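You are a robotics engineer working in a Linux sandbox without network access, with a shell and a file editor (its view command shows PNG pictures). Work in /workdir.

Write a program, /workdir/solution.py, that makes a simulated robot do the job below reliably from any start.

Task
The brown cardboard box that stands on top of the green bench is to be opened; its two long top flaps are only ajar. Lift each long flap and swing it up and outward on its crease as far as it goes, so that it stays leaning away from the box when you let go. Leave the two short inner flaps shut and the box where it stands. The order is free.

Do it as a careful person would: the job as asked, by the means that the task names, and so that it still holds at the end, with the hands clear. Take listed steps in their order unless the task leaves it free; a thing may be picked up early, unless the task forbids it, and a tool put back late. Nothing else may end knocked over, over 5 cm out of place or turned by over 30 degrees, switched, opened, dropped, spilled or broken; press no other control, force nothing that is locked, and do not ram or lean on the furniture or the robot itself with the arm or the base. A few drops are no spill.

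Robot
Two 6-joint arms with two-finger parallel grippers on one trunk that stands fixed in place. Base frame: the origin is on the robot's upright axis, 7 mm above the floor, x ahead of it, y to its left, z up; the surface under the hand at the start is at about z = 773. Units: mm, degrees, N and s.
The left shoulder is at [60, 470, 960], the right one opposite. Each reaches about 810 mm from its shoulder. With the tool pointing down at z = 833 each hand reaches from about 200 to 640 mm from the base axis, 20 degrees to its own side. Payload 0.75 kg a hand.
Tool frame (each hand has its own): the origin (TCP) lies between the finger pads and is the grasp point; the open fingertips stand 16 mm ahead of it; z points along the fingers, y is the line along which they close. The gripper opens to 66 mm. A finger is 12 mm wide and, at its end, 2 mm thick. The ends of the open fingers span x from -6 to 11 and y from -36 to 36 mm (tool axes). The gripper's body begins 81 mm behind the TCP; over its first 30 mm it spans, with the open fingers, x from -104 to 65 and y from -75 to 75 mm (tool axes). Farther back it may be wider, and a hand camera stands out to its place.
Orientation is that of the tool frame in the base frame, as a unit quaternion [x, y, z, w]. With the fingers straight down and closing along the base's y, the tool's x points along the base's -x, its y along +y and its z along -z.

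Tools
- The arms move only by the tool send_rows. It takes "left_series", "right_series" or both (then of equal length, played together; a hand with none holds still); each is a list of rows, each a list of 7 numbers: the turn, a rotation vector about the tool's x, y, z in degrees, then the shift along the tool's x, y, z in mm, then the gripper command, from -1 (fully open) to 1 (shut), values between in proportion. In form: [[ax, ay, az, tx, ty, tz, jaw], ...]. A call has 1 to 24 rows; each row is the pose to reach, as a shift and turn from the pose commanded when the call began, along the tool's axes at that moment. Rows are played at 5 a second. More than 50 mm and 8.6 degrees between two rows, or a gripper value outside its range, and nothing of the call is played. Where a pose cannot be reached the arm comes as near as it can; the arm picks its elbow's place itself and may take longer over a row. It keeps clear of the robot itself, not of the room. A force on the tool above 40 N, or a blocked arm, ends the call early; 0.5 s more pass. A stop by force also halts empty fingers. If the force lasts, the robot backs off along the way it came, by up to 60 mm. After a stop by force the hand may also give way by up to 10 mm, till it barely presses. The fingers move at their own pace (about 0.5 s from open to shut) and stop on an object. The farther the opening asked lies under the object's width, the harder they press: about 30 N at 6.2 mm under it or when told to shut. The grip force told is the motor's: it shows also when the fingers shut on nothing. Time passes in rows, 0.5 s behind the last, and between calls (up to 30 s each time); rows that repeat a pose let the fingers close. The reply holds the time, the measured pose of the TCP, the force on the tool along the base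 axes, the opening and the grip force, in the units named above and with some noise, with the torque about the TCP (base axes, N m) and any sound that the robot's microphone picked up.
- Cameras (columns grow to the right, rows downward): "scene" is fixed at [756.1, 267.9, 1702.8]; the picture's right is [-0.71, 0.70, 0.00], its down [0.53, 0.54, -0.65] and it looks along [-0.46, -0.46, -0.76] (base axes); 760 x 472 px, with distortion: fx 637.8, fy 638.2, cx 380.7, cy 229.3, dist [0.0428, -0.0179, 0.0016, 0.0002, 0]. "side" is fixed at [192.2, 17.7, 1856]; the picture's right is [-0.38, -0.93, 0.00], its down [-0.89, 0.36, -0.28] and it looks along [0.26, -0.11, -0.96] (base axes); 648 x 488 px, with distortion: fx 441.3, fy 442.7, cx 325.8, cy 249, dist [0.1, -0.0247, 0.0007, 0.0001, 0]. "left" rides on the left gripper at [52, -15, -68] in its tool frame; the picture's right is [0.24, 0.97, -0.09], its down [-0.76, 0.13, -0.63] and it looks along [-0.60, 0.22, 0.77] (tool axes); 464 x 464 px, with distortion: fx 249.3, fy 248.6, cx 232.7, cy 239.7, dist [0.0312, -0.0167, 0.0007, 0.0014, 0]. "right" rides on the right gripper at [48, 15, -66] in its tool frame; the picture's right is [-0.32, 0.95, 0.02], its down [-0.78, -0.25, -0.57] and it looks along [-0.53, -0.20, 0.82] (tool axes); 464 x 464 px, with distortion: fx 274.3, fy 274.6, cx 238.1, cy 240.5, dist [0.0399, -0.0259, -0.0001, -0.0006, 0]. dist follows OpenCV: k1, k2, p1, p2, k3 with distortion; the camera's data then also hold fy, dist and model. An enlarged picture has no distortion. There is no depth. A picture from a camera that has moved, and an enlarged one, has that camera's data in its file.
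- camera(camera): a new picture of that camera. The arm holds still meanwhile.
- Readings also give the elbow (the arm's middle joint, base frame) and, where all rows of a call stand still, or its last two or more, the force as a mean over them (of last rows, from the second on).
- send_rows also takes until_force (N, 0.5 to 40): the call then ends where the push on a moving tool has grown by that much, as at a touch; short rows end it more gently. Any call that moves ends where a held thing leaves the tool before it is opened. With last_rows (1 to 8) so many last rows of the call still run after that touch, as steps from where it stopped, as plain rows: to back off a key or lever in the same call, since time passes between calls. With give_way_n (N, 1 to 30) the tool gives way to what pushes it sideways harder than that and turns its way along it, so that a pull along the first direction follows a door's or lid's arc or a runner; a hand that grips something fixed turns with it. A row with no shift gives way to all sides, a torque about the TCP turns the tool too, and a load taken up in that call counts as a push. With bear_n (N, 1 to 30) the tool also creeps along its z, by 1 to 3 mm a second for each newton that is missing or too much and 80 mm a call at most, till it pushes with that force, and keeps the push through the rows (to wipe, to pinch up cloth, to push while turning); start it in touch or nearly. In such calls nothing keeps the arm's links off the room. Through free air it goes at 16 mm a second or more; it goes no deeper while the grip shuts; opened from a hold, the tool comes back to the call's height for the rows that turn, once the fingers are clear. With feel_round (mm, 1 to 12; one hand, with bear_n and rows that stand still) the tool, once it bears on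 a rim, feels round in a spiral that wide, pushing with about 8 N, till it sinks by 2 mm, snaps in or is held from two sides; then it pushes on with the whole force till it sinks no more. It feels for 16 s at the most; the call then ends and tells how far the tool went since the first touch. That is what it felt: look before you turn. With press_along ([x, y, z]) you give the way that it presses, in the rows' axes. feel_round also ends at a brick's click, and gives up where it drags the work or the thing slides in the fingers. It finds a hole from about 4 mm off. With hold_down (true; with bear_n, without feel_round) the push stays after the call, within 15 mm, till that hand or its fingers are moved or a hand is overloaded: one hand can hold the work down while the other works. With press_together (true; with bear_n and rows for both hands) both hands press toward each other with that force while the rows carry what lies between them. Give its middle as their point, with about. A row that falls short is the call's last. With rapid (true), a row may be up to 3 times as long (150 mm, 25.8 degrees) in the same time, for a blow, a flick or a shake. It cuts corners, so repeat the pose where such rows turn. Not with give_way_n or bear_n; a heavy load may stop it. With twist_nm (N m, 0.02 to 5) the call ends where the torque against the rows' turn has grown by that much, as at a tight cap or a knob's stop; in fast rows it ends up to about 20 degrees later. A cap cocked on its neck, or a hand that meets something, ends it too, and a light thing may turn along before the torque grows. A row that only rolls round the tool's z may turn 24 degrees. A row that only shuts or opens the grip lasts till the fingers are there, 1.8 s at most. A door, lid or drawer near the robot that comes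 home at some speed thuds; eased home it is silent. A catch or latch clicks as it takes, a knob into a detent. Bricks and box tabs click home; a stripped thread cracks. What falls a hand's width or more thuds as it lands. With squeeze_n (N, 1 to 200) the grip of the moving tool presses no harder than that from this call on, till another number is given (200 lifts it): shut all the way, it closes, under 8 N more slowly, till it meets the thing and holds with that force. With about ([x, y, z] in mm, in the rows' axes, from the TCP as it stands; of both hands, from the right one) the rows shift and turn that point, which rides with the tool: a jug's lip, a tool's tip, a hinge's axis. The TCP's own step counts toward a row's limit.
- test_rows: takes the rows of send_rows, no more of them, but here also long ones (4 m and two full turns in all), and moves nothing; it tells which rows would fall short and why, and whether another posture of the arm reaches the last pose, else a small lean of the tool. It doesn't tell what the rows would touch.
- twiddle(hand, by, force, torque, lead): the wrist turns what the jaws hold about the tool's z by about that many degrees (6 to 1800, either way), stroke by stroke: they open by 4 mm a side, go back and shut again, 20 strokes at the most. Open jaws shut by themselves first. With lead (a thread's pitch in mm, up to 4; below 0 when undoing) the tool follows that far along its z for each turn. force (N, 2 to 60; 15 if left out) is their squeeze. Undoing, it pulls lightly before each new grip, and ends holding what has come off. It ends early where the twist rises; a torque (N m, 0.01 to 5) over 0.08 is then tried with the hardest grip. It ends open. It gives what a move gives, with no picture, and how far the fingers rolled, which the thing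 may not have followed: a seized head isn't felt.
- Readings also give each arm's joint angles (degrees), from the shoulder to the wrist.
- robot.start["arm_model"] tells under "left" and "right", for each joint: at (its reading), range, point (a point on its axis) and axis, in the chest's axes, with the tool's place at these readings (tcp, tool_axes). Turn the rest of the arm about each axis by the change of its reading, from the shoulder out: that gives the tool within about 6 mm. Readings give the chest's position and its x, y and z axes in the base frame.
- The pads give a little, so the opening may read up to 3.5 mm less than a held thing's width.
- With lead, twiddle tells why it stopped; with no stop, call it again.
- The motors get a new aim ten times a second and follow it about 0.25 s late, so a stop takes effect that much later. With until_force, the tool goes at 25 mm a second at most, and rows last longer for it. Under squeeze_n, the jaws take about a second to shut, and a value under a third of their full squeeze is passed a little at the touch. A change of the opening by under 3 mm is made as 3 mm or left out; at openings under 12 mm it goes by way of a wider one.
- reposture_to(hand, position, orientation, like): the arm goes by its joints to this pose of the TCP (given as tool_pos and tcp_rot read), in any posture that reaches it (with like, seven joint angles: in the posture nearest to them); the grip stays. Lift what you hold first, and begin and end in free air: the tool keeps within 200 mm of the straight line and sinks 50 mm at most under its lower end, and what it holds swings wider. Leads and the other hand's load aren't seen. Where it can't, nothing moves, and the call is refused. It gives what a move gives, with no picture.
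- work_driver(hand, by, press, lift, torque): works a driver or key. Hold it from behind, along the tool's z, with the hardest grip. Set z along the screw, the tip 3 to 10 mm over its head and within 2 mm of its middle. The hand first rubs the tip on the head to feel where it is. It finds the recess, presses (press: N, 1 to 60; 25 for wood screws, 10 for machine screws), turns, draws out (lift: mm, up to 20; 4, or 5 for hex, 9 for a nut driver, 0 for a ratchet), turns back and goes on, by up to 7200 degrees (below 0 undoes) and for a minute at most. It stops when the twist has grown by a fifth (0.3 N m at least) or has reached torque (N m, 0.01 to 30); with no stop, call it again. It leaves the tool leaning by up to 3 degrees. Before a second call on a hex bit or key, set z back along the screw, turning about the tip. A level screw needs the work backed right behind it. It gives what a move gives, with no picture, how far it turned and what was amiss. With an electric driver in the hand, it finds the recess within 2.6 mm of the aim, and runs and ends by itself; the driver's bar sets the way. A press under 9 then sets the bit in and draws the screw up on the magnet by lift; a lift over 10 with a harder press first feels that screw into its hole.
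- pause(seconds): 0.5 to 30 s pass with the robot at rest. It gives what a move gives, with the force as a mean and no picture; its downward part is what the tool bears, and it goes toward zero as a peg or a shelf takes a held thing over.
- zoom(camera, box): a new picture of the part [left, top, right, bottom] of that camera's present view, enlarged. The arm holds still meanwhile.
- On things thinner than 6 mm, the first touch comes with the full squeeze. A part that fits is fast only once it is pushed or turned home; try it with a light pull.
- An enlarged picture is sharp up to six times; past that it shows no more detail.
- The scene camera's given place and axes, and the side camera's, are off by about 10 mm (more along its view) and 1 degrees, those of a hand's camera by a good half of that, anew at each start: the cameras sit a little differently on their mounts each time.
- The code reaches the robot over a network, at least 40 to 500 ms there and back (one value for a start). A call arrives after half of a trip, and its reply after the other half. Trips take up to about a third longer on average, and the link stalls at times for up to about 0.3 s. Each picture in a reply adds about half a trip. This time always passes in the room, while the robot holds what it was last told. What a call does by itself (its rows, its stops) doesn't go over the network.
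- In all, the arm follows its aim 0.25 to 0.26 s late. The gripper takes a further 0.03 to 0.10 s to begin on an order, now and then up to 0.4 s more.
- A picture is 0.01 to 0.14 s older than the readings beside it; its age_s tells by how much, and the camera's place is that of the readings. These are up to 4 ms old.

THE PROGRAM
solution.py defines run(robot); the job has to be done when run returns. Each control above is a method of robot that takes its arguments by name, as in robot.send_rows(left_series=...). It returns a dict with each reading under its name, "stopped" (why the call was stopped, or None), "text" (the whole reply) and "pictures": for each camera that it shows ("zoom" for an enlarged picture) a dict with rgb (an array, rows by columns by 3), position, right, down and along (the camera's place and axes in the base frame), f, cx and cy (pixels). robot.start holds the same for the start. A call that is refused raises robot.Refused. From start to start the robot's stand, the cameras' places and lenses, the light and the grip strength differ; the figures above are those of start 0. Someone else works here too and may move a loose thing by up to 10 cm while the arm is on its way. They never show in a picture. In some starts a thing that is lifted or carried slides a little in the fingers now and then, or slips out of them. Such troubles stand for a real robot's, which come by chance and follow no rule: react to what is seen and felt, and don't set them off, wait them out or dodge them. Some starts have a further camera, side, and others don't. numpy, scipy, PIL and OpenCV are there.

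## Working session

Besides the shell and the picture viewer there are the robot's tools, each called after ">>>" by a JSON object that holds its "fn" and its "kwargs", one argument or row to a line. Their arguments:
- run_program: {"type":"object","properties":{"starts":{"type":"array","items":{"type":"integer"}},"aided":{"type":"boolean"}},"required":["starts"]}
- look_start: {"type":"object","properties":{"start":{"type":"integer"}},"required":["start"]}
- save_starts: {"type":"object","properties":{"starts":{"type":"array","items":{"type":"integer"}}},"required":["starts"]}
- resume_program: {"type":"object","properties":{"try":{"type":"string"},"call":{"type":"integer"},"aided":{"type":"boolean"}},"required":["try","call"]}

Start 0 reads:
t: 0.0
left_tool_pos: [273.4, 97.7, 1137.1]
left_tcp_rot: [0.001, 1.0, 0.005, -0.004]
left_force: [-1.2, 0.0, 0.4]
left_torque: [-0.06, -0.06, -0.01]
left_width: 66.0
left_gripper_force: 0.1
left_joint angles: [60.1, 19.0, 0.0, 48.9, 0.1, 112.8, 60.1]
left_elbow: [137.0, 336.0, 1223.8]
right_tool_pos: [299.4, -189.5, 1137.4]
right_tcp_rot: [0.0, 1.0, -0.004, -0.005]
right_force: [0.5, 0.6, 1.1]
right_torque: [-0.03, 0.01, 0.03]
right_width: 66.0
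right_gripper_force: 0.0
right_joint angles: [49.4, 4.5, 0.0, 69.4, 0.2, 106.8, 49.4]
right_elbow: [113.9, -407.0, 1254.0]
chest position: [0.1, -0.1, 960.0]
chest axes: [[1.0, 0.0, 0.0], [0.0, 1.0, 0.0], [0.0, 0.0, 1.0]]
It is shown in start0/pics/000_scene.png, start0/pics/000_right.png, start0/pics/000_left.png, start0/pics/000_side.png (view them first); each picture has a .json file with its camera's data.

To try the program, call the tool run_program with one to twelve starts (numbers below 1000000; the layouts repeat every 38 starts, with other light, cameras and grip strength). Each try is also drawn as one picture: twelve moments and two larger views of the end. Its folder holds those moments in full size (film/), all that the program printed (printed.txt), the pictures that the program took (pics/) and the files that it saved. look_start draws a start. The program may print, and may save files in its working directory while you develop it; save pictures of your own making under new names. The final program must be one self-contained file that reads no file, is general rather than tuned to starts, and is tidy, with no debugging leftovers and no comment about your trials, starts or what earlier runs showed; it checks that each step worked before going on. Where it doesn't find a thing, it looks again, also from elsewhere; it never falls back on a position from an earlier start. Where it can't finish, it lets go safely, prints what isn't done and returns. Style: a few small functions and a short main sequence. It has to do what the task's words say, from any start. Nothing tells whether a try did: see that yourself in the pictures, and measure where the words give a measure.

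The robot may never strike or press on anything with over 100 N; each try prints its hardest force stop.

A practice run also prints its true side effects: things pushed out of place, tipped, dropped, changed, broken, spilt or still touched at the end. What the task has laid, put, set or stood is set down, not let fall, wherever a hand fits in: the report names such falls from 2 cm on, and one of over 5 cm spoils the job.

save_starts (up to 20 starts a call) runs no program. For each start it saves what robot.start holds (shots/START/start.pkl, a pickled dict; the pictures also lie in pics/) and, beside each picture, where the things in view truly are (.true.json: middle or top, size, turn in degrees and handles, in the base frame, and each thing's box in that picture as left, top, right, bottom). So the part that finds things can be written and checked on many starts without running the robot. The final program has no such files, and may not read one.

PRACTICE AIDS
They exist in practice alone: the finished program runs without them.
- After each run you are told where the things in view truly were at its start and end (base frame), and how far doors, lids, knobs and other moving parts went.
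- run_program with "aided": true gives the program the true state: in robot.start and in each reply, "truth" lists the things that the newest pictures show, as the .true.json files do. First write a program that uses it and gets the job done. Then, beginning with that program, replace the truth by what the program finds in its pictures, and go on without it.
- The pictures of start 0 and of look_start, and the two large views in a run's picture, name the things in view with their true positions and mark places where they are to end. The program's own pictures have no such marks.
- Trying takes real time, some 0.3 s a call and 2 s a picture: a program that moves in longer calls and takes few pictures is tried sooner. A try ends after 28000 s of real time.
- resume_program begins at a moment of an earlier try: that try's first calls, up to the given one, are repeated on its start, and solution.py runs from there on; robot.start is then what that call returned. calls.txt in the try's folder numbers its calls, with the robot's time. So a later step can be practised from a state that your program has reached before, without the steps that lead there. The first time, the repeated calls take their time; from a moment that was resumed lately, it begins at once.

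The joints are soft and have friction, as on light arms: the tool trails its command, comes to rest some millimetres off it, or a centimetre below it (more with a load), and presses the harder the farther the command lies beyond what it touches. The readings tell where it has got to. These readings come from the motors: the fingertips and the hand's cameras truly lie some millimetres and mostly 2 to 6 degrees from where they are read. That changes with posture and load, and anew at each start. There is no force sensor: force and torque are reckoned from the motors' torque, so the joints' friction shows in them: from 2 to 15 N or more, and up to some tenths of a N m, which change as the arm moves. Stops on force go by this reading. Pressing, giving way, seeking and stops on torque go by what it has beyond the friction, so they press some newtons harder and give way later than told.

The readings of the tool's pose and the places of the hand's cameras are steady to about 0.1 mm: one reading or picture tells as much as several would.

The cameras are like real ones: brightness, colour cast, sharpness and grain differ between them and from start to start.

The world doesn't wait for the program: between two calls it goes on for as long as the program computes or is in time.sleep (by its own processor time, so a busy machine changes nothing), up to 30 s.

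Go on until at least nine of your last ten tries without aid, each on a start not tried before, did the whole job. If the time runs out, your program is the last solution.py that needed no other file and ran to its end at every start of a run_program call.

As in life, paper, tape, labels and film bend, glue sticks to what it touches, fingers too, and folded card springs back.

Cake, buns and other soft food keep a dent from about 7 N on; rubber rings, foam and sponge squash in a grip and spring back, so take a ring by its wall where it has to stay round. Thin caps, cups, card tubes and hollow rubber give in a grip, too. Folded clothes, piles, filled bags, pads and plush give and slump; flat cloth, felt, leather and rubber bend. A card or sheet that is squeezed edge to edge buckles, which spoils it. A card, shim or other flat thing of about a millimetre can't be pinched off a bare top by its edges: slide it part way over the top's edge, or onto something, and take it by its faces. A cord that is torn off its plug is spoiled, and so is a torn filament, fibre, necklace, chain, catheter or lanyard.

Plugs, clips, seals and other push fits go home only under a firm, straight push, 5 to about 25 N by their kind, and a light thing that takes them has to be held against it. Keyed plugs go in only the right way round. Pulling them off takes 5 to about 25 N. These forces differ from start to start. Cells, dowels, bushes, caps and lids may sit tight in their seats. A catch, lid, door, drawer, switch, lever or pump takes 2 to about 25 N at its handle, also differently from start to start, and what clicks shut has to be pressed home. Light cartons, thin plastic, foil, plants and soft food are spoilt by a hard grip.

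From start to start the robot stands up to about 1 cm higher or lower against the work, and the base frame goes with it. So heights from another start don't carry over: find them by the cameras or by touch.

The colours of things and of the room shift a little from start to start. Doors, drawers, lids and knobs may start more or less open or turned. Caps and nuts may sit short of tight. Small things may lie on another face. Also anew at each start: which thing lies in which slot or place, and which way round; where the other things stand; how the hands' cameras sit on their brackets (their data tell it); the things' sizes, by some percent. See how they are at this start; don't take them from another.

```bash
cd /workdir; ls -laR . | head -50; for f in start0/pics/*.json; do echo $f; cat $f; echo; done; nproc; python3 -V
```

```text
.:
total 16
drwxr-xr-x  4 agent agent 4096 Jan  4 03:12 .
drwxr-xr-x 22 root  root  4096 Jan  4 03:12 ..
drwxr-xr-x  2 agent agent 4096 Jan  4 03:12 pics
drwxr-xr-x  3 agent agent 4096 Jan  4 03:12 start0

./pics:
total 8
drwxr-xr-x 2 agent agent 4096 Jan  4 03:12 .
drwxr-xr-x 4 agent agent 4096 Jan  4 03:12 ..

./start0:
total 12
drwxr-xr-x 3 agent agent 4096 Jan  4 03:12 .
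drwxr-xr-x 4 agent agent 4096 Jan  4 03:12 ..
drwxr-xr-x 2 agent agent 4096 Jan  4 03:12 pics

./start0/pics:
total 1364
drwxr-xr-x 2 agent agent   4096 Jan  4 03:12 .
drwxr-xr-x 3 agent agent   4096 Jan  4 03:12 ..
-rw-r--r-- 1 agent agent    273 Jan  1  1970 000_left.json
-rw-r--r-- 1 agent agent 242544 Jan  1  1970 000_left.png
-rw-r--r-- 1 agent agent    278 Jan  1  1970 000_right.json
-rw-r--r-- 1 agent agent 262564 Jan  1  1970 000_right.png
-rw-r--r-- 1 agent agent    273 Jan  1  1970 000_scene.json
-rw-r--r-- 1 agent agent 455051 Jan  1  1970 000_scene.png
-rw-r--r-- 1 agent agent    267 Jan  1  1970 000_side.json
-rw-r--r-- 1 agent agent 401293 Jan  1  1970 000_side.png
start0/pics/000_left.json
{"position": [221.2, 80.8, 1205.1], "right": [-0.2377, 0.9658, 0.1037], "down": [0.7687, 0.1217, 0.6279], "along": [0.5939, 0.2291, -0.7713], "f": 249.3, "cx": 232.7, "cy": 239.7, "fy": 248.6, "dist": [0.0312, -0.0167, 0.0007, 0.0014, 0], "model": "radial", "age_s": 0.049}
start0/pics/000_right.json
{"position": [251.4, -172.6, 1203.9], "right": [0.3167, 0.9478, -0.0358], "down": [0.7906, -0.243, 0.5622], "along": [0.5242, -0.2063, -0.8262], "f": 274.3, "cx": 238.1, "cy": 240.5, "fy": 274.6, "dist": [0.0399, -0.0259, -0.0001, -0.0006, 0], "model": "radial", "age_s": 0.047}
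start0/pics/000_scene.json
{"position": [756.1, 267.9, 1702.8], "right": [-0.7127, 0.7015, 0.0], "down": [0.5335, 0.542, -0.6493], "along": [-0.4555, -0.4627, -0.7605], "f": 637.8, "cx": 380.7, "cy": 229.3, "fy": 638.2, "dist": [0.0428, -0.0179, 0.0016, 0.0002, 0], "model": "radial", "age_s": 0.026}
start0/pics/000_side.json
{"position": [192.2, 17.7, 1856.0], "right": [-0.38, -0.925, 0.0], "down": [-0.8874, 0.3646, -0.2822], "along": [0.261, -0.1072, -0.9594], "f": 441.3, "cx": 325.8, "cy": 249.0, "fy": 442.7, "dist": [0.1, -0.0247, 0.0007, 0.0001, 0], "model": "radial", "age_s": 0.039}
2
Python 3.13.15
```

View /workdir/start0/pics/000_scene.png

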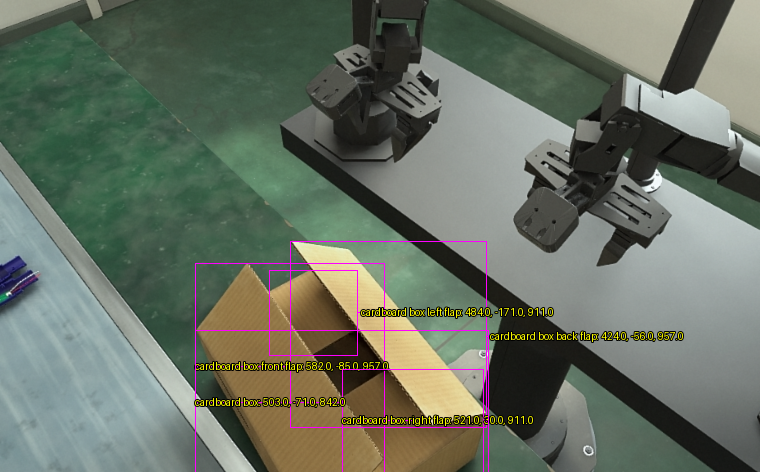

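View /workdir/start0/pics/000_right.png

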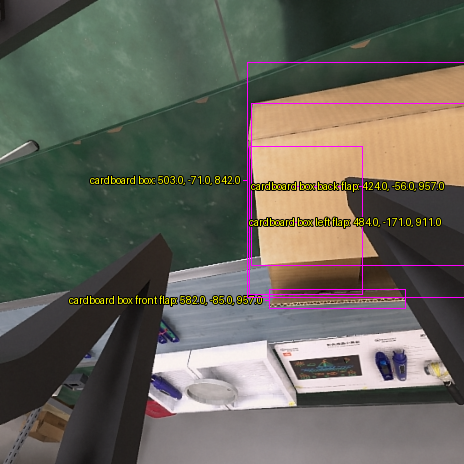

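View /workdir/start0/pics/000_left.png

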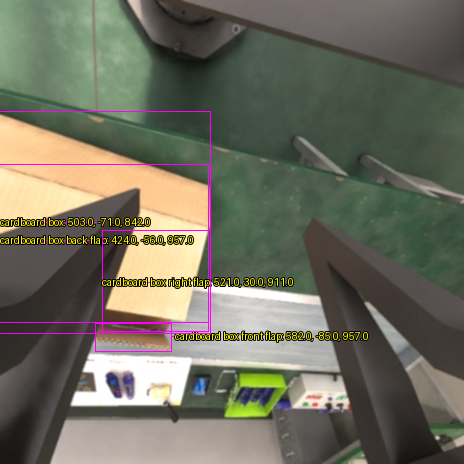

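View /workdir/start0/pics/000_side.png

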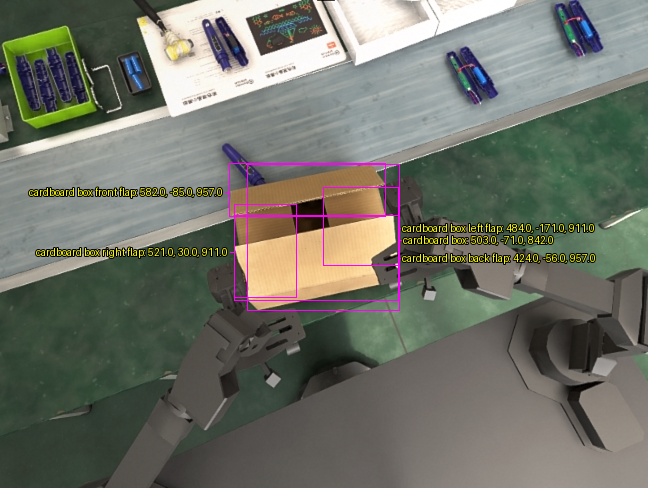

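>>> {"fn": "save_starts", "kwargs": {
  "starts": [0,1,2,3,4,5,6,7,8,9,10,11,12,13,14,15,16,17,18,19]
}}

```text
shots/0: start.pkl, pics/000_scene.true.json, pics/000_right.true.json, pics/000_left.true.json, pics/000_side.true.json
shots/1: start.pkl, pics/000_scene.true.json, pics/000_right.true.json, pics/000_left.true.json, pics/000_side.true.json
shots/2: start.pkl, pics/000_scene.true.json, pics/000_right.true.json, pics/000_left.true.json, pics/000_side.true.json
shots/3: start.pkl, pics/000_scene.true.json, pics/000_right.true.json, pics/000_left.true.json, pics/000_side.true.json
shots/4: start.pkl, pics/000_scene.true.json, pics/000_right.true.json, pics/000_left.true.json, pics/000_side.true.json
shots/5: start.pkl, pics/000_scene.true.json, pics/000_right.true.json, pics/000_left.true.json, pics/000_side.true.json
shots/6: start.pkl, pics/000_scene.true.json, pics/000_right.true.json, pics/000_left.true.json, pics/000_side.true.json
shots/7: start.pkl, pics/000_scene.true.json, pics/000_right.true.json, pics/000_left.true.json, pics/000_side.true.json
shots/8: start.pkl, pics/000_scene.true.json, pics/000_right.true.json, pics/000_left.true.json, pics/000_side.true.json
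shots/9: start.pkl, pics/000_scene.true.json, pics/000_right.true.json, pics/000_left.true.json, pics/000_side.true.json
shots/10: start.pkl, pics/000_scene.true.json, pics/000_right.true.json, pics/000_left.true.json, pics/000_side.true.json
shots/11: start.pkl, pics/000_scene.true.json, pics/000_right.true.json, pics/000_left.true.json, pics/000_side.true.json
shots/12: start.pkl, pics/000_scene.true.json, pics/000_right.true.json, pics/000_left.true.json, pics/000_side.true.json
shots/13: start.pkl, pics/000_scene.true.json, pics/000_right.true.json, pics/000_left.true.json, pics/000_side.true.json
shots/14: start.pkl, pics/000_scene.true.json, pics/000_right.true.json, pics/000_left.true.json, pics/000_side.true.json
shots/15: start.pkl, pics/000_scene.true.json, pics/000_right.true.json, pics/000_left.true.json, pics/000_side.true.json
shots/16: start.pkl, pics/000_scene.true.json, pics/000_right.true.json, pics/000_left.true.json, pics/000_side.true.json
shots/17: start.pkl, pics/000_scene.true.json, pics/000_right.true.json, pics/000_left.true.json, pics/000_side.true.json
shots/18: start.pkl, pics/000_scene.true.json, pics/000_right.true.json, pics/000_left.true.json, pics/000_side.true.json
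shots/19: start.pkl, pics/000_scene.true.json, pics/000_right.true.json, pics/000_left.true.json, pics/000_side.true.json
```

>>> {"fn": "save_starts", "kwargs": {
  "starts": [20,21,22,23,24,25,26,27,28,29,30,31,32,33,34,35,36,37,38,39]
}}

```text
shots/20: start.pkl, pics/000_scene.true.json, pics/000_right.true.json, pics/000_left.true.json, pics/000_side.true.json
shots/21: start.pkl, pics/000_scene.true.json, pics/000_right.true.json, pics/000_left.true.json, pics/000_side.true.json
shots/22: start.pkl, pics/000_scene.true.json, pics/000_right.true.json, pics/000_left.true.json, pics/000_side.true.json
shots/23: start.pkl, pics/000_scene.true.json, pics/000_right.true.json, pics/000_left.true.json, pics/000_side.true.json
shots/24: start.pkl, pics/000_scene.true.json, pics/000_right.true.json, pics/000_left.true.json, pics/000_side.true.json
shots/25: start.pkl, pics/000_scene.true.json, pics/000_right.true.json, pics/000_left.true.json, pics/000_side.true.json
shots/26: start.pkl, pics/000_scene.true.json, pics/000_right.true.json, pics/000_left.true.json, pics/000_side.true.json
shots/27: start.pkl, pics/000_scene.true.json, pics/000_right.true.json, pics/000_left.true.json, pics/000_side.true.json
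shots/28: start.pkl, pics/000_scene.true.json, pics/000_right.true.json, pics/000_left.true.json, pics/000_side.true.json
shots/29: start.pkl, pics/000_scene.true.json, pics/000_right.true.json, pics/000_left.true.json, pics/000_side.true.json
shots/30: start.pkl, pics/000_scene.true.json, pics/000_right.true.json, pics/000_left.true.json, pics/000_side.true.json
shots/31: start.pkl, pics/000_scene.true.json, pics/000_right.true.json, pics/000_left.true.json, pics/000_side.true.json
shots/32: start.pkl, pics/000_scene.true.json, pics/000_right.true.json, pics/000_left.true.json, pics/000_side.true.json
shots/33: start.pkl, pics/000_scene.true.json, pics/000_right.true.json, pics/000_left.true.json, pics/000_side.true.json
shots/34: start.pkl, pics/000_scene.true.json, pics/000_right.true.json, pics/000_left.true.json, pics/000_side.true.json
shots/35: start.pkl, pics/000_scene.true.json, pics/000_right.true.json, pics/000_left.true.json, pics/000_side.true.json
shots/36: start.pkl, pics/000_scene.true.json, pics/000_right.true.json, pics/000_left.true.json, pics/000_side.true.json
shots/37: start.pkl, pics/000_scene.true.json, pics/000_right.true.json, pics/000_left.true.json, pics/000_side.true.json
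shots/38: start.pkl, pics/000_scene.true.json, pics/000_right.true.json, pics/000_left.true.json, pics/000_side.true.json
shots/39: start.pkl, pics/000_scene.true.json, pics/000_right.true.json, pics/000_left.true.json, pics/000_side.true.json
```

```bash
cd /workdir; ls shots/0 shots/0/pics; cat shots/0/pics/*.true.json; python3 -c "
import pickle,numpy as np
s=pickle.load(open('shots/0/start.pkl','rb'))
for k,v in s.items():
    if k=='pictures':
        for c,p in v.items(): print(c,{a:(b if a!='rgb' else b.shape) for a,b in p.items()})
    else: print(k,':',v)
"
```

```text
shots/0:
pics
start.pkl

shots/0/pics:
000_left.json
000_left.png
000_left.true.json
000_right.json
000_right.png
000_right.true.json
000_scene.json
000_scene.png
000_scene.true.json
000_side.json
000_side.png
000_side.true.json
{"time_s": 0.0, "things": [{"name": "cardboard box back flap", "centre": [424.0, -56.0, 957.0], "handles": [[466.0, -64.0, 995.0]], "moves": "turns", "axis": [-0.18, -0.98, 0.0], "pivot": [377.0, -48.0, 915.0], "now": -48.2, "shut_open": [-90.0, 60.0], "box": [-12, 164, 208, 322]}, {"name": "cardboard box front flap", "centre": [582.0, -85.0, 957.0], "handles": [[540.0, -77.0, 995.0]], "moves": "turns", "axis": [0.18, 0.98, 0.0], "pivot": [628.0, -94.0, 915.0], "now": -48.2, "shut_open": [-90.0, 60.0], "box": [95, 323, 171, 351]}, {"name": "cardboard box left flap", "centre": [484.0, -171.0, 911.0], "handles": [[495.0, -114.0, 911.0]], "moves": "turns", "axis": [0.98, -0.18, 0.0], "pivot": [473.0, -234.0, 911.0], "now": -90.0, "shut_open": [-90.0, 60.0]}, {"name": "cardboard box right flap", "centre": [521.0, 30.0, 911.0], "handles": [[511.0, -27.0, 911.0]], "moves": "turns", "axis": [-0.98, 0.18, 0.0], "pivot": [533.0, 93.0, 911.0], "now": -90.0, "shut_open": [-90.0, 60.0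], "box": [102, 230, 208, 331]}, {"name": "cardboard box", "centre": [503.0, -71.0, 842.0], "size": [336.0, 258.0, 137.0], "yaw": 80.0, "tilt": 0, "foot_top_z": [773.0, 910.0], "box": [-12, 111, 210, 333]}]}{"time_s": 0.0, "things": [{"name": "cardboard box back flap", "centre": [424.0, -56.0, 957.0], "handles": [[466.0, -64.0, 995.0]], "moves": "turns", "axis": [-0.18, -0.98, 0.0], "pivot": [377.0, -48.0, 915.0], "now": -48.2, "shut_open": [-90.0, 60.0], "box": [251, 103, 483, 265]}, {"name": "cardboard box front flap", "centre": [582.0, -85.0, 957.0], "handles": [[540.0, -77.0, 995.0]], "moves": "turns", "axis": [0.18, 0.98, 0.0], "pivot": [628.0, -94.0, 915.0], "now": -48.2, "shut_open": [-90.0, 60.0], "box": [269, 289, 405, 308]}, {"name": "cardboard box left flap", "centre": [484.0, -171.0, 911.0], "handles": [[495.0, -114.0, 911.0]], "moves": "turns", "axis": [0.98, -0.18, 0.0], "pivot": [473.0, -234.0, 911.0], "now": -90.0, "shut_open": [-90.0, 60.0], "box": [249, 146, 362, 294]}, {"name": "cardboard box right flap", "centre": [521.0, 30.0, 911.0], "handles": [[511.0, -27.0, 911.0]], "moves": "turns", "axis": [-0.98, 0.18, 0.0], "pivot": [533.0, 93.0, 911.0], "now": -90.0, "shut_open": [-90.0, 60.0]}, {"name": "cardboard box", "centre": [503.0, -71.0, 842.0], "size": [336.0, 258.0, 137.0], "yaw": 80.0, "tilt": 0, "foot_top_z": [773.0, 910.0], "box": [247, 62, 483, 297]}]}{"time_s": 0.0, "things": [{"name": "cardboard box back flap", "centre": [424.0, -56.0, 957.0], "handles": [[466.0, -64.0, 995.0]], "moves": "turns", "axis": [-0.18, -0.98, 0.0], "pivot": [377.0, -48.0, 915.0], "now": -48.2, "shut_open": [-90.0, 60.0], "box": [290, 241, 486, 427]}, {"name": "cardboard box front flap", "centre": [582.0, -85.0, 957.0], "handles": [[540.0, -77.0, 995.0]], "moves": "turns",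 "axis": [0.18, 0.98, 0.0], "pivot": [628.0, -94.0, 915.0], "now": -48.2, "shut_open": [-90.0, 60.0], "box": [195, 263, 384, 473]}, {"name": "cardboard box left flap", "centre": [484.0, -171.0, 911.0], "handles": [[495.0, -114.0, 911.0]], "moves": "turns", "axis": [0.98, -0.18, 0.0], "pivot": [473.0, -234.0, 911.0], "now": -90.0, "shut_open": [-90.0, 60.0], "box": [269, 270, 357, 355]}, {"name": "cardboard box right flap", "centre": [521.0, 30.0, 911.0], "handles": [[511.0, -27.0, 911.0]], "moves": "turns", "axis": [-0.98, 0.18, 0.0], "pivot": [533.0, 93.0, 911.0], "now": -90.0, "shut_open": [-90.0, 60.0], "box": [342, 369, 483, 473]}, {"name": "cardboard box", "centre": [503.0, -71.0, 842.0], "size": [336.0, 258.0, 137.0], "yaw": 80.0, "tilt": 0, "foot_top_z": [773.0, 910.0], "box": [195, 330, 488, 473]}]}{"time_s": 0.0, "things": [{"name": "cardboard box back flap", "centre": [424.0, -56.0, 957.0], "handles": [[466.0, -64.0, 995.0]], "moves": "turns", "axis": [-0.18, -0.98, 0.0], "pivot": [377.0, -48.0, 915.0], "now": -48.2, "shut_open": [-90.0, 60.0], "box": [234, 215, 398, 300]}, {"name": "cardboard box front flap", "centre": [582.0, -85.0, 957.0], "handles": [[540.0, -77.0, 995.0]], "moves": "turns", "axis": [0.18, 0.98, 0.0], "pivot": [628.0, -94.0, 915.0], "now": -48.2, "shut_open": [-90.0, 60.0], "box": [229, 163, 385, 216]}, {"name": "cardboard box left flap", "centre": [484.0, -171.0, 911.0], "handles": [[495.0, -114.0, 911.0]], "moves": "turns", "axis": [0.98, -0.18, 0.0], "pivot": [473.0, -234.0, 911.0], "now": -90.0, "shut_open": [-90.0, 60.0], "box": [323, 187, 398, 265]}, {"name": "cardboard box right flap", "centre": [521.0, 30.0, 911.0], "handles": [[511.0, -27.0, 911.0]], "moves": "turns", "axis": [-0.98, 0.18, 0.0], "pivot": [533.0, 93.0, 911.0], "now":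 -90.0, "shut_open": [-90.0, 60.0], "box": [234, 204, 296, 297]}, {"name": "cardboard box", "centre": [503.0, -71.0, 842.0], "size": [336.0, 258.0, 137.0], "yaw": 80.0, "tilt": 0, "foot_top_z": [773.0, 910.0], "box": [247, 164, 399, 310]}]}stopped : None
text : t: 0.0
left_tool_pos: [273.4, 97.7, 1137.1]
left_tcp_rot: [0.001, 1.0, 0.005, -0.004]
left_force: [-1.2, 0.0, 0.4]
left_torque: [-0.06, -0.06, -0.01]
left_width: 66.0
left_gripper_force: 0.1
left_joint angles: [60.1, 19.0, 0.0, 48.9, 0.1, 112.8, 60.1]
left_elbow: [137.0, 336.0, 1223.8]
right_tool_pos: [299.4, -189.5, 1137.4]
right_tcp_rot: [0.0, 1.0, -0.004, -0.005]
right_force: [0.5, 0.6, 1.1]
right_torque: [-0.03, 0.01, 0.03]
right_width: 66.0
right_gripper_force: 0.0
right_joint angles: [49.4, 4.5, 0.0, 69.4, 0.2, 106.8, 49.4]
right_elbow: [113.9, -407.0, 1254.0]
chest position: [0.1, -0.1, 960.0]
chest axes: [[1.0, 0.0, 0.0], [0.0, 1.0, 0.0], [0.0, 0.0, 1.0]]
t : 0.0
left_tool_pos : [273.4, 97.7, 1137.1]
left_tcp_rot : [0.001, 1.0, 0.005, -0.004]
left_force : [-1.2, 0.0, 0.4]
left_torque : [-0.06, -0.06, -0.01]
left_width : 66.0
left_gripper_force : 0.1
left_joint angles : [60.1, 19.0, 0.0, 48.9, 0.1, 112.8, 60.1]
left_elbow : [137.0, 336.0, 1223.8]
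right_tool_pos : [299.4, -189.5, 1137.4]
right_tcp_rot : [0.0, 1.0, -0.004, -0.005]
right_force : [0.5, 0.6, 1.1]
right_torque : [-0.03, 0.01, 0.03]
right_width : 66.0
right_gripper_force : 0.0
right_joint angles : [49.4, 4.5, 0.0, 69.4, 0.2, 106.8, 49.4]
right_elbow : [113.9, -407.0, 1254.0]
chest position : [0.1, -0.1, 960.0]
chest axes : [[1.0, 0.0, 0.0], [0.0, 1.0, 0.0], [0.0, 0.0, 1.0]]
scene {'position': array([ 756.1,  267.9, 1702.8]), 'right': array([-0.7127,  0.7015,  0.    ]), 'down': array([ 0.5335,  0.542 , -0.6493]), 'along': array([-0.4555, -0.4627, -0.7605]), 'f': 637.8, 'cx': 380.7, 'cy': 229.3, 'fy': 638.2, 'dist': array([ 0.0428, -0.0179,  0.0016,  0.0002,  0.    ]), 'model': 'radial', 'age_s': 0.026, 'rgb': (472, 760, 3)}
right {'position': array([ 251.4, -172.6, 1203.9]), 'right': array([ 0.3167,  0.9478, -0.0358]), 'down': array([ 0.7906, -0.243 ,  0.5622]), 'along': array([ 0.5242, -0.2063, -0.8262]), 'f': 274.3, 'cx': 238.1, 'cy': 240.5, 'fy': 274.6, 'dist': array([ 0.0399, -0.0259, -0.0001, -0.0006,  0.    ]), 'model': 'radial', 'age_s': 0.047, 'rgb': (464, 464, 3)}
left {'position': array([ 221.2,   80.8, 1205.1]), 'right': array([-0.2377,  0.9658,  0.1037]), 'down': array([0.7687, 0.1217, 0.6279]), 'along': array([ 0.5939,  0.2291, -0.7713]), 'f': 249.3, 'cx': 232.7, 'cy': 239.7, 'fy': 248.6, 'dist': array([ 0.0312, -0.0167,  0.0007,  0.0014,  0.    ]), 'model': 'radial', 'age_s': 0.049, 'rgb': (464, 464, 3)}
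side {'position': array([ 192.2,   17.7, 1856. ]), 'right': array([-0.38 , -0.925,  0.   ]), 'down': array([-0.8874,  0.3646, -0.2822]), 'along': array([ 0.261 , -0.1072, -0.9594]), 'f': 441.3, 'cx': 325.8, 'cy': 249.0, 'fy': 442.7, 'dist': array([ 0.1   , -0.0247,  0.0007,  0.0001,  0.    ]), 'model': 'radial', 'age_s': 0.039, 'rgb': (488, 648, 3)}
arm_model : {'left': {'at': [60.14, 19.02, 0.0, 48.94, 0.11, 112.84, 60.05], 'range': [[-175.0, 175.0], [-104.0, 70.0], [0.0, 0.0], [2.0, 178.0], [-175.0, 175.0], [-105.0, 126.0], [-175.0, 175.0]], 'point': [[60.0, 470.0, -48.0], [60.0, 470.0, 0.0], [60.0, 470.0, 0.0], [136.7, 336.4, 264.2], [229.0, 175.6, 339.2], [275.2, 95.2, 376.7], [274.3, 96.4, 272.0]], 'axis': [[0.0, 0.0, -1.0], [0.8673, 0.4978, 0.0], [0.0, 0.0, 0.0], [0.8673, 0.4978, 0.0], [-0.4615, 0.8039, -0.3751], [0.8676, 0.4972, -0.0018], [0.0086, -0.0113, 0.9999]], 'slides': [False, False, False, False, False, False, False], 'tcp': [273.5, 97.4, 177.0], 'tool_axes': [[-1.0, 0.0015, 0.0078], [0.0016, 0.9999, 0.0113], [-0.0078, 0.0113, -0.9999]]}, 'right': {'at': [49.44, 4.52, 0.0, 69.45, 0.19, 106.83, 49.4], 'range': [[-175.0, 175.0], [-104.0, 70.0], [0.0, 0.0], [2.0, 178.0], [-175.0, 175.0], [-105.0, 126.0], [-175.0, 175.0]], 'point': [[60.0, -470.0, -48.1], [60.0, -470.0, 0.0], [60.0, -470.0, 0.0], [114.0, -407.0, 294.4], [239.0, -260.9, 349.6], [301.5, -187.9, 377.3], [300.3, -188.8, 272.5]], 'axis': [[0.0, 0.0, 1.0], [-0.7597, 0.6503, 0.0], [0.0, 0.0, 0.0], [-0.7597, 0.6503, 0.0], [0.625, 0.7301, 0.2763], [-0.7603, 0.6496, 0.0031], [-0.0113, -0.0084, -0.9999]], 'slides': [False, False, False, False, False, False, False], 'tcp': [299.3, -189.6, 177.5], 'tool_axes': [[-0.9999, -0.0006, 0.0105], [-0.0007, 1.0, -0.0084], [-0.0105, -0.0084, -0.9999]]}}
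```

```bash
cd /workdir; cat > summ.py <<'E'
import pickle,json,numpy as np,glob,os
for i in range(40):
    s=pickle.load(open(f'shots/{i}/start.pkl','rb'))
    th={}
    for f in glob.glob(f'shots/{i}/pics/*.true.json'):
        for t in json.load(open(f))['things']: th[t['name']]=t
    b=th['cardboard box'];bf=th['cardboard box back flap'];ff=th['cardboard box front flap']
    print(i,list(s['pictures']),b['centre'],b['size'],b['yaw'],b['foot_top_z'],'back',bf['pivot'],bf['now'],bf['shut_open'],'front',ff['pivot'],ff['now'],[n for n in th if 'cardboard' not in n])
for i in range(40):
    s=pickle.load(open(f'shots/{i}/start.pkl','rb'))
    p=s['pictures']
    print(i,s['left_tool_pos'],s['right_tool_pos'],s['chest position'],p['scene']['position'],p['scene']['along'],p['scene']['f'],p['scene']['rgb'].shape, p['side']['position'] if 'side' in p else None)
E
python3 summ.py
```

```text
0 ['scene', 'right', 'left', 'side'] [503.0, -71.0, 842.0] [336.0, 258.0, 137.0] 80.0 [773.0, 910.0] back [377.0, -48.0, 915.0] -48.2 [-90.0, 60.0] front [628.0, -94.0, 915.0] -48.2 []
1 ['scene', 'right', 'left', 'side'] [450.0, 90.0, 858.0] [374.0, 288.0, 152.0] 98.0 [781.0, 934.0] back [309.0, 71.0, 939.0] -48.5 [-90.0, 60.0] front [590.0, 109.0, 939.0] -48.4 []
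2 ['scene', 'right', 'left', 'side'] [470.0, -24.0, 842.0] [329.0, 254.0, 134.0] 117.0 [775.0, 909.0] back [359.0, -79.0, 914.0] -48.1 [-90.0, 60.0] front [582.0, 32.0, 914.0] -48.1 []
3 ['scene', 'right', 'left', 'side'] [480.0, 24.0, 856.0] [325.0, 250.0, 133.0] 75.0 [790.0, 923.0] back [361.0, 56.0, 927.0] -48.1 [-90.0, 60.0] front [599.0, -9.0, 927.0] -48.1 []
4 ['scene', 'right', 'left', 'side'] [449.0, -50.0, 859.0] [362.0, 279.0, 148.0] 93.0 [785.0, 933.0] back [312.0, -57.0, 939.0] -48.3 [-90.0, 60.0] front [586.0, -43.0, 939.0] -48.3 []
5 ['scene', 'right', 'left', 'side'] [496.0, -26.0, 848.0] [333.0, 257.0, 136.0] 89.0 [780.0, 916.0] back [369.0, -24.0, 921.0] -48.1 [-90.0, 60.0] front [622.0, -29.0, 921.0] -48.1 []
6 ['scene', 'right', 'left', 'side'] [435.0, -106.0, 851.0] [349.0, 269.0, 142.0] 90.0 [780.0, 922.0] back [303.0, -105.0, 928.0] -48.2 [-90.0, 60.0] front [568.0, -107.0, 928.0] -48.2 []
7 ['scene', 'right', 'left', 'side'] [497.0, 46.0, 850.0] [348.0, 268.0, 142.0] 99.0 [779.0, 921.0] back [367.0, 25.0, 927.0] -48.2 [-90.0, 60.0] front [627.0, 68.0, 927.0] -48.2 []
8 ['scene', 'right', 'left', 'side'] [473.0, -51.0, 850.0] [340.0, 262.0, 139.0] 85.0 [781.0, 919.0] back [345.0, -40.0, 924.0] -48.2 [-90.0, 60.0] front [602.0, -63.0, 924.0] -48.2 []
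9 ['scene', 'right', 'left', 'side'] [466.0, 10.0, 858.0] [353.0, 272.0, 144.0] 90.0 [786.0, 930.0] back [332.0, 10.0, 935.0] -48.2 [-90.0, 60.0] front [600.0, 10.0, 935.0] -48.2 []
10 ['scene', 'right', 'left', 'side'] [474.0, 111.0, 858.0] [356.0, 274.0, 145.0] 84.0 [785.0, 930.0] back [340.0, 125.0, 935.0] -48.3 [-90.0, 60.0] front [608.0, 98.0, 935.0] -48.3 []
11 ['scene', 'right', 'left', 'side'] [473.0, 37.0, 858.0] [346.0, 266.0, 141.0] 82.0 [788.0, 929.0] back [343.0, 56.0, 934.0] -48.2 [-90.0, 60.0] front [603.0, 18.0, 934.0] -48.2 []
12 ['scene', 'right', 'left', 'side'] [481.0, -57.0, 843.0] [352.0, 271.0, 143.0] 84.0 [771.0, 915.0] back [349.0, -44.0, 920.0] -48.2 [-90.0, 60.0] front [614.0, -69.0, 920.0] -48.2 []
13 ['scene', 'right', 'left', 'side'] [449.0, 16.0, 858.0] [346.0, 267.0, 141.0] 97.0 [787.0, 928.0] back [318.0, 0.0, 933.0] -48.2 [-90.0, 60.0] front [579.0, 33.0, 933.0] -48.2 []
14 ['scene', 'right', 'left', 'side'] [461.0, 14.0, 852.0] [331.0, 255.0, 135.0] 101.0 [785.0, 920.0] back [338.0, -10.0, 925.0] -48.1 [-90.0, 60.0] front [585.0, 37.0, 925.0] -48.1 []
15 ['scene', 'right', 'left', 'side'] [456.0, -74.0, 844.0] [357.0, 275.0, 146.0] 84.0 [771.0, 917.0] back [321.0, -58.0, 922.0] -48.3 [-90.0, 60.0] front [590.0, -89.0, 922.0] -48.3 []
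16 ['scene', 'right', 'left', 'side'] [465.0, 82.0, 846.0] [370.0, 285.0, 151.0] 84.0 [771.0, 921.0] back [326.0, 96.0, 927.0] -48.4 [-90.0, 60.0] front [604.0, 67.0, 927.0] -48.4 []
17 ['scene', 'right', 'left', 'side'] [434.0, 35.0, 850.0] [330.0, 254.0, 134.0] 88.0 [782.0, 917.0] back [309.0, 40.0, 922.0] -48.1 [-90.0, 60.0] front [559.0, 30.0, 922.0] -48.1 []
18 ['scene', 'right', 'left', 'side'] [436.0, 3.0, 861.0] [361.0, 278.0, 147.0] 96.0 [788.0, 935.0] back [300.0, -11.0, 940.0] -48.3 [-90.0, 60.0] front [573.0, 16.0, 940.0] -48.3 []
19 ['scene', 'right', 'left', 'side'] [461.0, 20.0, 850.0] [321.0, 248.0, 131.0] 85.0 [785.0, 916.0] back [339.0, 31.0, 921.0] -48.1 [-90.0, 60.0] front [582.0, 9.0, 921.0] -48.1 []
20 ['scene', 'right', 'left', 'side'] [454.0, 3.0, 854.0] [359.0, 277.0, 147.0] 81.0 [781.0, 928.0] back [320.0, 24.0, 933.0] -48.3 [-90.0, 60.0] front [589.0, -18.0, 933.0] -48.3 []
21 ['scene', 'right', 'left', 'side'] [490.0, -70.0, 861.0] [352.0, 271.0, 144.0] 86.0 [790.0, 933.0] back [357.0, -60.0, 939.0] -48.2 [-90.0, 60.0] front [624.0, -80.0, 939.0] -48.2 []
22 ['scene', 'right', 'left', 'side'] [447.0, -66.0, 853.0] [324.0, 250.0, 132.0] 96.0 [787.0, 920.0] back [324.0, -79.0, 924.0] -48.1 [-90.0, 60.0] front [569.0, -52.0, 924.0] -48.1 []
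23 ['scene', 'right', 'left', 'side'] [480.0, -54.0, 855.0] [360.0, 277.0, 147.0] 87.0 [781.0, 928.0] back [343.0, -47.0, 934.0] -48.3 [-90.0, 60.0] front [616.0, -62.0, 934.0] -48.3 []
24 ['scene', 'right', 'left', 'side'] [443.0, -35.0, 852.0] [360.0, 277.0, 147.0] 95.0 [779.0, 926.0] back [307.0, -48.0, 931.0] -48.3 [-90.0, 60.0] front [579.0, -22.0, 931.0] -48.3 []
25 ['scene', 'right', 'left', 'side'] [436.0, -20.0, 853.0] [374.0, 288.0, 153.0] 92.0 [776.0, 929.0] back [294.0, -23.0, 935.0] -48.5 [-90.0, 60.0] front [578.0, -16.0, 935.0] -48.5 []
26 ['scene', 'right', 'left', 'side'] [458.0, -91.0, 851.0] [322.0, 248.0, 131.0] 74.0 [785.0, 917.0] back [340.0, -58.0, 922.0] -48.1 [-90.0, 60.0] front [576.0, -123.0, 922.0] -48.1 []
27 ['scene', 'right', 'left', 'side'] [462.0, -48.0, 848.0] [353.0, 272.0, 144.0] 88.0 [776.0, 920.0] back [328.0, -43.0, 925.0] -48.2 [-90.0, 60.0] front [595.0, -54.0, 925.0] -48.2 []
28 ['scene', 'right', 'left', 'side'] [448.0, 0.0, 850.0] [325.0, 251.0, 133.0] 80.0 [784.0, 917.0] back [327.0, 23.0, 921.0] -48.1 [-90.0, 60.0] front [570.0, -22.0, 921.0] -48.1 []
29 ['scene', 'right', 'left', 'side'] [479.0, -79.0, 864.0] [375.0, 288.0, 153.0] 83.0 [788.0, 941.0] back [338.0, -61.0, 946.0] -48.5 [-90.0, 60.0] front [620.0, -97.0, 946.0] -48.5 []
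30 ['scene', 'right', 'left', 'side'] [458.0, -53.0, 860.0] [357.0, 275.0, 146.0] 98.0 [787.0, 932.0] back [324.0, -73.0, 938.0] -48.3 [-90.0, 60.0] front [592.0, -33.0, 938.0] -48.3 []
31 ['scene', 'right', 'left', 'side'] [478.0, -46.0, 854.0] [332.0, 256.0, 135.0] 85.0 [786.0, 922.0] back [352.0, -35.0, 927.0] -48.1 [-90.0, 60.0] front [603.0, -58.0, 927.0] -48.1 []
32 ['scene', 'right', 'left', 'side'] [463.0, -43.0, 845.0] [357.0, 275.0, 146.0] 91.0 [772.0, 918.0] back [328.0, -45.0, 923.0] -48.3 [-90.0, 60.0] front [599.0, -41.0, 923.0] -48.3 []
33 ['scene', 'right', 'left', 'side'] [438.0, -7.0, 839.0] [322.0, 248.0, 132.0] 95.0 [773.0, 905.0] back [316.0, -18.0, 910.0] -48.1 [-90.0, 60.0] front [559.0, 3.0, 910.0] -48.1 []
34 ['scene', 'right', 'left', 'side'] [460.0, -95.0, 841.0] [321.0, 247.0, 131.0] 90.0 [776.0, 907.0] back [339.0, -95.0, 912.0] -48.1 [-90.0, 60.0] front [582.0, -95.0, 912.0] -48.1 []
35 ['scene', 'right', 'left', 'side'] [461.0, -47.0, 856.0] [346.0, 267.0, 141.0] 86.0 [785.0, 926.0] back [330.0, -39.0, 931.0] -48.2 [-90.0, 60.0] front [592.0, -56.0, 931.0] -48.2 []
36 ['scene', 'right', 'left', 'side'] [469.0, -87.0, 862.0] [362.0, 279.0, 148.0] 78.0 [788.0, 936.0] back [334.0, -58.0, 941.0] -48.3 [-90.0, 60.0] front [603.0, -115.0, 941.0] -48.3 []
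37 ['scene', 'right', 'left', 'side'] [440.0, -31.0, 855.0] [330.0, 254.0, 135.0] 101.0 [787.0, 922.0] back [317.0, -55.0, 927.0] -48.1 [-90.0, 60.0] front [563.0, -8.0, 927.0] -48.1 []
38 ['scene', 'right', 'left', 'side'] [503.0, -71.0, 842.0] [336.0, 258.0, 137.0] 80.0 [773.0, 910.0] back [377.0, -48.0, 915.0] -48.2 [-90.0, 60.0] front [628.0, -94.0, 915.0] -48.2 []
39 ['scene', 'right', 'left', 'side'] [450.0, 90.0, 858.0] [374.0, 288.0, 152.0] 98.0 [781.0, 934.0] back [309.0, 71.0, 939.0] -48.5 [-90.0, 60.0] front [590.0, 109.0, 939.0] -48.4 []
0 [273.4, 97.7, 1137.1] [299.4, -189.5, 1137.4] [0.1, -0.1, 960.0] [ 756.1  267.9 1702.8] [-0.4555 -0.4627 -0.7605] 637.8 (472, 760, 3) [ 192.2   17.7 1856. ]
1 [253.9, 141.4, 1175.9] [300.3, -470.3, 1157.5] [-0.2, -0.0, 960.1] [ 671.6 -813.1 1610.8] [-0.3248  0.7965 -0.51  ] 637.8 (472, 760, 3) [ 286.   -56.8 2005.9]
2 [276.8, 88.3, 1134.2] [267.1, -115.0, 1134.7] [-0.0, -0.0, 959.9] [ 882.8 -148.  1619.5] [-0.6781  0.2219 -0.7007] 636.6 (472, 760, 3) [ 204.8  260.  1805.5]
3 [311.2, 171.8, 1146.6] [280.1, -75.6, 1146.3] [0.0, -0.1, 959.9] [ 782.2  193.  1736.8] [-0.531  -0.2683 -0.8037] 585.3 (472, 760, 3) [ 196.7   48.4 2223.2]
4 [275.0, 95.6, 1171.1] [260.4, -128.5, 1170.2] [-0.1, 0.2, 960.0] [ 776.5  144.7 1759.6] [-0.545  -0.2653 -0.7953] 557.3 (472, 760, 3) [ 215.7  -25.7 1918.3]
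5 [264.4, 120.4, 1143.6] [307.3, -176.4, 1143.2] [0.1, 0.0, 959.9] [ 805.6 -391.  1632.4] [-0.5188  0.5241 -0.6754] 644.2 (472, 760, 3) [ 421.   266.4 1825.1]
6 [281.0, 74.0, 1153.9] [293.4, -199.2, 1154.8] [-0.2, 0.0, 960.1] [ 972.1 -516.6 1917.2] [-0.5722  0.4113 -0.7095] 637.8 (472, 760, 3) [ 419.6  221.4 1839. ]
7 [301.5, 186.7, 1154.3] [277.5, -86.1, 1153.5] [0.1, 0.1, 959.8] [ 836.7 -228.  1681.1] [-0.5493  0.3953 -0.7362] 637.8 (472, 760, 3) [ 383.9  150.6 1892.8]
8 [300.2, 469.8, 1157.6] [295.9, -195.9, 1148.4] [0.1, 0.0, 960.1] [ 935.6 -468.1 1940.5] [-0.4988  0.4427 -0.7451] 631.5 (472, 760, 3) [ 291.6  182.  1944.7]
9 [274.4, 95.0, 1163.5] [267.7, -111.9, 1163.8] [-0.0, -0.1, 960.0] [ 867.4  200.7 1667.1] [-0.6483 -0.279  -0.7084] 552.5 (472, 760, 3) [ 322.7 -183.5 1892. ]
10 [286.1, 209.9, 1165.3] [300.5, -470.3, 1157.9] [0.1, -0.1, 960.1] [ 885.6  307.5 1622.1] [-0.6278 -0.4014 -0.6669] 575.9 (472, 760, 3) [ 795.5 -124.1 2255.4]
11 [250.1, 147.7, 1183.8] [275.4, -91.8, 1158.9] [0.0, 0.0, 960.0] [1149.3  520.7 1736.3] [-0.6933 -0.4557 -0.5583] 650.6 (472, 760, 3) [ 117.7   31.6 1870.5]
12 [300.0, 469.6, 1167.5] [256.1, -136.4, 1170.3] [0.2, 0.0, 960.1] [ 853.2  100.6 1796.8] [-0.5592  0.0586 -0.827 ] 512.8 (472, 760, 3) [ 300.9  288.9 1933.9]
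13 [272.9, 101.2, 1158.7] [276.2, -90.3, 1158.7] [-0.1, -0.1, 960.0] [9.1110e+02 1.5000e+00 1.6324e+03] [-0.7352  0.0093 -0.6778] 544.8 (472, 760, 3) [ 146.1   87.  1883. ]
14 [262.5, 125.0, 1146.5] [272.8, -100.2, 1145.4] [-0.2, 0.0, 960.1] [ 9.4820e+02 -9.0000e-01  1.5766e+03] [-0.7764  0.0134 -0.6301] 567.8 (472, 760, 3) [-101.6   91.9 2145.2]
15 [278.0, 86.1, 1151.9] [255.6, -136.7, 1152.5] [-0.2, -0.0, 959.9] [1186.7  -92.7 1861.2] [-0.746   0.0555 -0.6636] 644.2 (472, 760, 3) [ 251.    90.9 1891.6]
16 [277.9, 220.0, 1161.9] [284.4, -71.2, 1161.2] [0.0, -0.0, 959.9] [ 882.5  435.7 1552. ] [-0.6469 -0.5155 -0.5619] 637.8 (472, 760, 3) [ 282.6  116.5 1910.4]
17 [306.1, 179.0, 1142.4] [282.1, -67.9, 1141.1] [-0.2, 0.1, 960.0] [ 727.4  375.4 1672.9] [-0.4948 -0.4906 -0.7173] 644.2 (472, 760, 3) [  -6.6   13.5 2185.7]
18 [257.6, 132.7, 1171.4] [256.8, -134.8, 1171.4] [0.1, 0.1, 960.0] [ 713.  -431.3 1645.1] [-0.4657  0.5988 -0.6516] 644.2 (472, 760, 3) [ -77.4  -82.8 2201.2]
19 [310.5, 171.5, 1138.0] [274.1, -94.4, 1137.7] [-0.1, 0.1, 960.1] [ 755.   325.1 1684.2] [-0.5048 -0.4435 -0.7406] 657.1 (472, 760, 3) [ 301.5  -52.8 1873.7]
20 [274.7, 94.8, 1164.1] [259.9, -130.0, 1164.0] [0.1, -0.0, 960.1] [ 894.1 -644.3 1884.1] [-0.473   0.5868 -0.6572] 663.7 (472, 760, 3) [ 294.4 -117.2 1909.2]
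21 [300.4, 469.6, 1163.5] [308.6, -174.9, 1166.7] [0.0, 0.1, 960.1] [ 696.6  760.7 1591.2] [-0.3657 -0.7756 -0.5145] 625.2 (472, 760, 3) [ 673.5   58.7 1914.2]
22 [299.7, 469.4, 1157.5] [283.9, -212.3, 1144.3] [0.0, -0.1, 960.1] [ 747.7  605.2 1601.6] [-0.523  -0.6343 -0.5694] 650.6 (472, 760, 3) [ 241.8  171.8 1911.9]
23 [300.5, 469.7, 1161.2] [300.1, -188.6, 1165.1] [-0.0, 0.0, 960.0] [ 785.6  660.1 1614. ] [-0.5018 -0.6763 -0.5393] 637.8 (472, 760, 3) [ 290.   157.1 1960.9]
24 [271.7, 103.2, 1161.7] [261.0, -126.8, 1161.6] [-0.1, -0.1, 960.1] [ 892.8  164.  1628.8] [-0.7125 -0.2371 -0.6603] 573.9 (472, 760, 3) [ 133.1   26.4 1892.7]
25 [263.4, 121.6, 1171.5] [303.9, -183.1, 1171.5] [-0.2, 0.1, 960.1] [ 857.9 -270.2 1648.4] [-0.6643  0.3429 -0.6642] 571.9 (472, 760, 3) [ 138.6 -226.2 1882.3]
26 [282.3, 69.4, 1138.2] [308.3, -174.9, 1139.5] [0.1, -0.1, 960.1] [ 677.6  258.2 1724.6] [-0.4155 -0.462  -0.7835] 644.2 (472, 760, 3) [  54.2  -85.6 1825.1]
27 [270.6, 106.7, 1154.0] [299.0, -191.0, 1154.4] [-0.0, 0.0, 959.9] [ 864.7 -458.2 1512.3] [-0.6273  0.5774 -0.5226] 657.1 (472, 760, 3) [  87.5 -226.4 1838.8]
28 [265.8, 116.0, 1139.9] [274.4, -94.6, 1139.5] [-0.1, 0.0, 960.0] [ 979.8  495.  1872.4] [-0.5698 -0.4633 -0.6787] 631.5 (472, 760, 3) [ 247.6  -87.9 1869.6]
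29 [300.6, 470.1, 1177.9] [289.7, -203.5, 1183.0] [0.0, -0.0, 960.0] [ 942.7  468.7 1658.8] [-0.6937 -0.456  -0.5576] 618.1 (472, 760, 3) [ 306.2  127.8 1989.2]
30 [271.5, 103.7, 1167.3] [303.4, -183.4, 1168.2] [-0.1, -0.0, 960.0] [ 746.   242.4 1731.3] [-0.4934 -0.404  -0.7703] 601.5 (472, 760, 3) [ 294.8 -210.3 1898. ]
31 [267.9, 114.3, 1147.9] [295.4, -196.1, 1170.0] [0.1, 0.1, 960.3] [ 585.  -493.8 1699. ] [-0.2552  0.6221 -0.7402] 644.2 (472, 760, 3) [ 172.8  108.  1852.9]
32 [281.8, 71.7, 1151.6] [298.9, -189.9, 1153.4] [-0.1, 0.0, 960.2] [ 834.8 -525.2 1493.9] [-0.5568  0.6699 -0.4912] 637.8 (472, 760, 3) [ 322.5 -115.1 1900.2]
33 [275.1, 93.9, 1126.3] [258.3, -132.0, 1150.2] [0.1, 0.1, 959.8] [ 772.3  -51.7 1710.9] [-0.5821  0.0835 -0.8088] 505.1 (472, 760, 3) [  74.8   33.1 1826.8]
34 [282.7, 68.1, 1128.8] [296.0, -194.8, 1129.0] [-0.2, -0.0, 960.1] [ 901.3 -238.7 1583. ] [-0.7225  0.2081 -0.6593] 562.5 (472, 760, 3) [ 400.7  -67.9 1864.4]
35 [300.4, 469.4, 1157.6] [300.3, -189.0, 1158.2] [0.0, -0.2, 960.1] [ 535.1 -381.6 1745. ] [-0.2508  0.5707 -0.7819] 595.2 (472, 760, 3) [  55.2    7.1 1906.9]
36 [300.4, 470.5, 1172.1] [275.5, -223.5, 1174.0] [-0.0, -0.1, 960.0] [ 895.6  -53.6 1769.9] [-0.6052  0.1547 -0.7809] 507.1 (472, 760, 3) [  89.3   20.6 1935.1]
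37 [282.4, 69.7, 1147.1] [307.0, -177.2, 1148.0] [-0.1, -0.0, 959.9] [ 797.7 -287.  1668.4] [-0.587   0.3842 -0.7126] 637.6 (472, 760, 3) [ 261.   -67.7 1887.6]
38 [284.5, 58.0, 1136.7] [258.4, -131.8, 1137.4] [-0.1, -0.1, 959.8] [ 967.1    9.  1605.6] [-0.7401 -0.0843 -0.6672] 558.7 (472, 760, 3) [ 423.1  191.5 1847.1]
39 [289.8, 204.9, 1176.1] [300.2, -470.4, 1157.6] [0.1, 0.2, 959.8] [ 855.4  242.6 1709.6] [-0.5811 -0.3411 -0.7389] 529.7 (472, 760, 3) [ 122.1  -64.1 2324.1]
```

```bash
cd /workdir; mkdir -p dev; cat > dev/sheet.py <<'E'
import pickle,numpy as np,sys
from PIL import Image, ImageDraw
def sheet(cam,ids,out,w=480,cols=4):
    ims=[]
    for i in ids:
        s=pickle.load(open(f'shots/{i}/start.pkl','rb'))
        im=Image.fromarray(s['pictures'][cam]['rgb']); h=int(im.height*w/im.width); im=im.resize((w,h)); ImageDraw.Draw(im).text((4,4),str(i),fill='red'); ims.append(im)
    H=max(i.height for i in ims)
    S=Image.new('RGB',(w*cols,H*((len(ims)+cols-1)//cols)))
    for k,im in enumerate(ims): S.paste(im,(k%cols*w,k//cols*H))
    S.save(out)
sheet('scene',range(20),'dev/sc0.png')
sheet('scene',range(20,40),'dev/sc1.png')
sheet('side',range(20),'dev/si0.png',400,5)
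sheet('right',range(20),'dev/r0.png',380,5)
sheet('left',range(20),'dev/l0.png',380,5)
E
python3 dev/sheet.py
```

```text
(no output)
```

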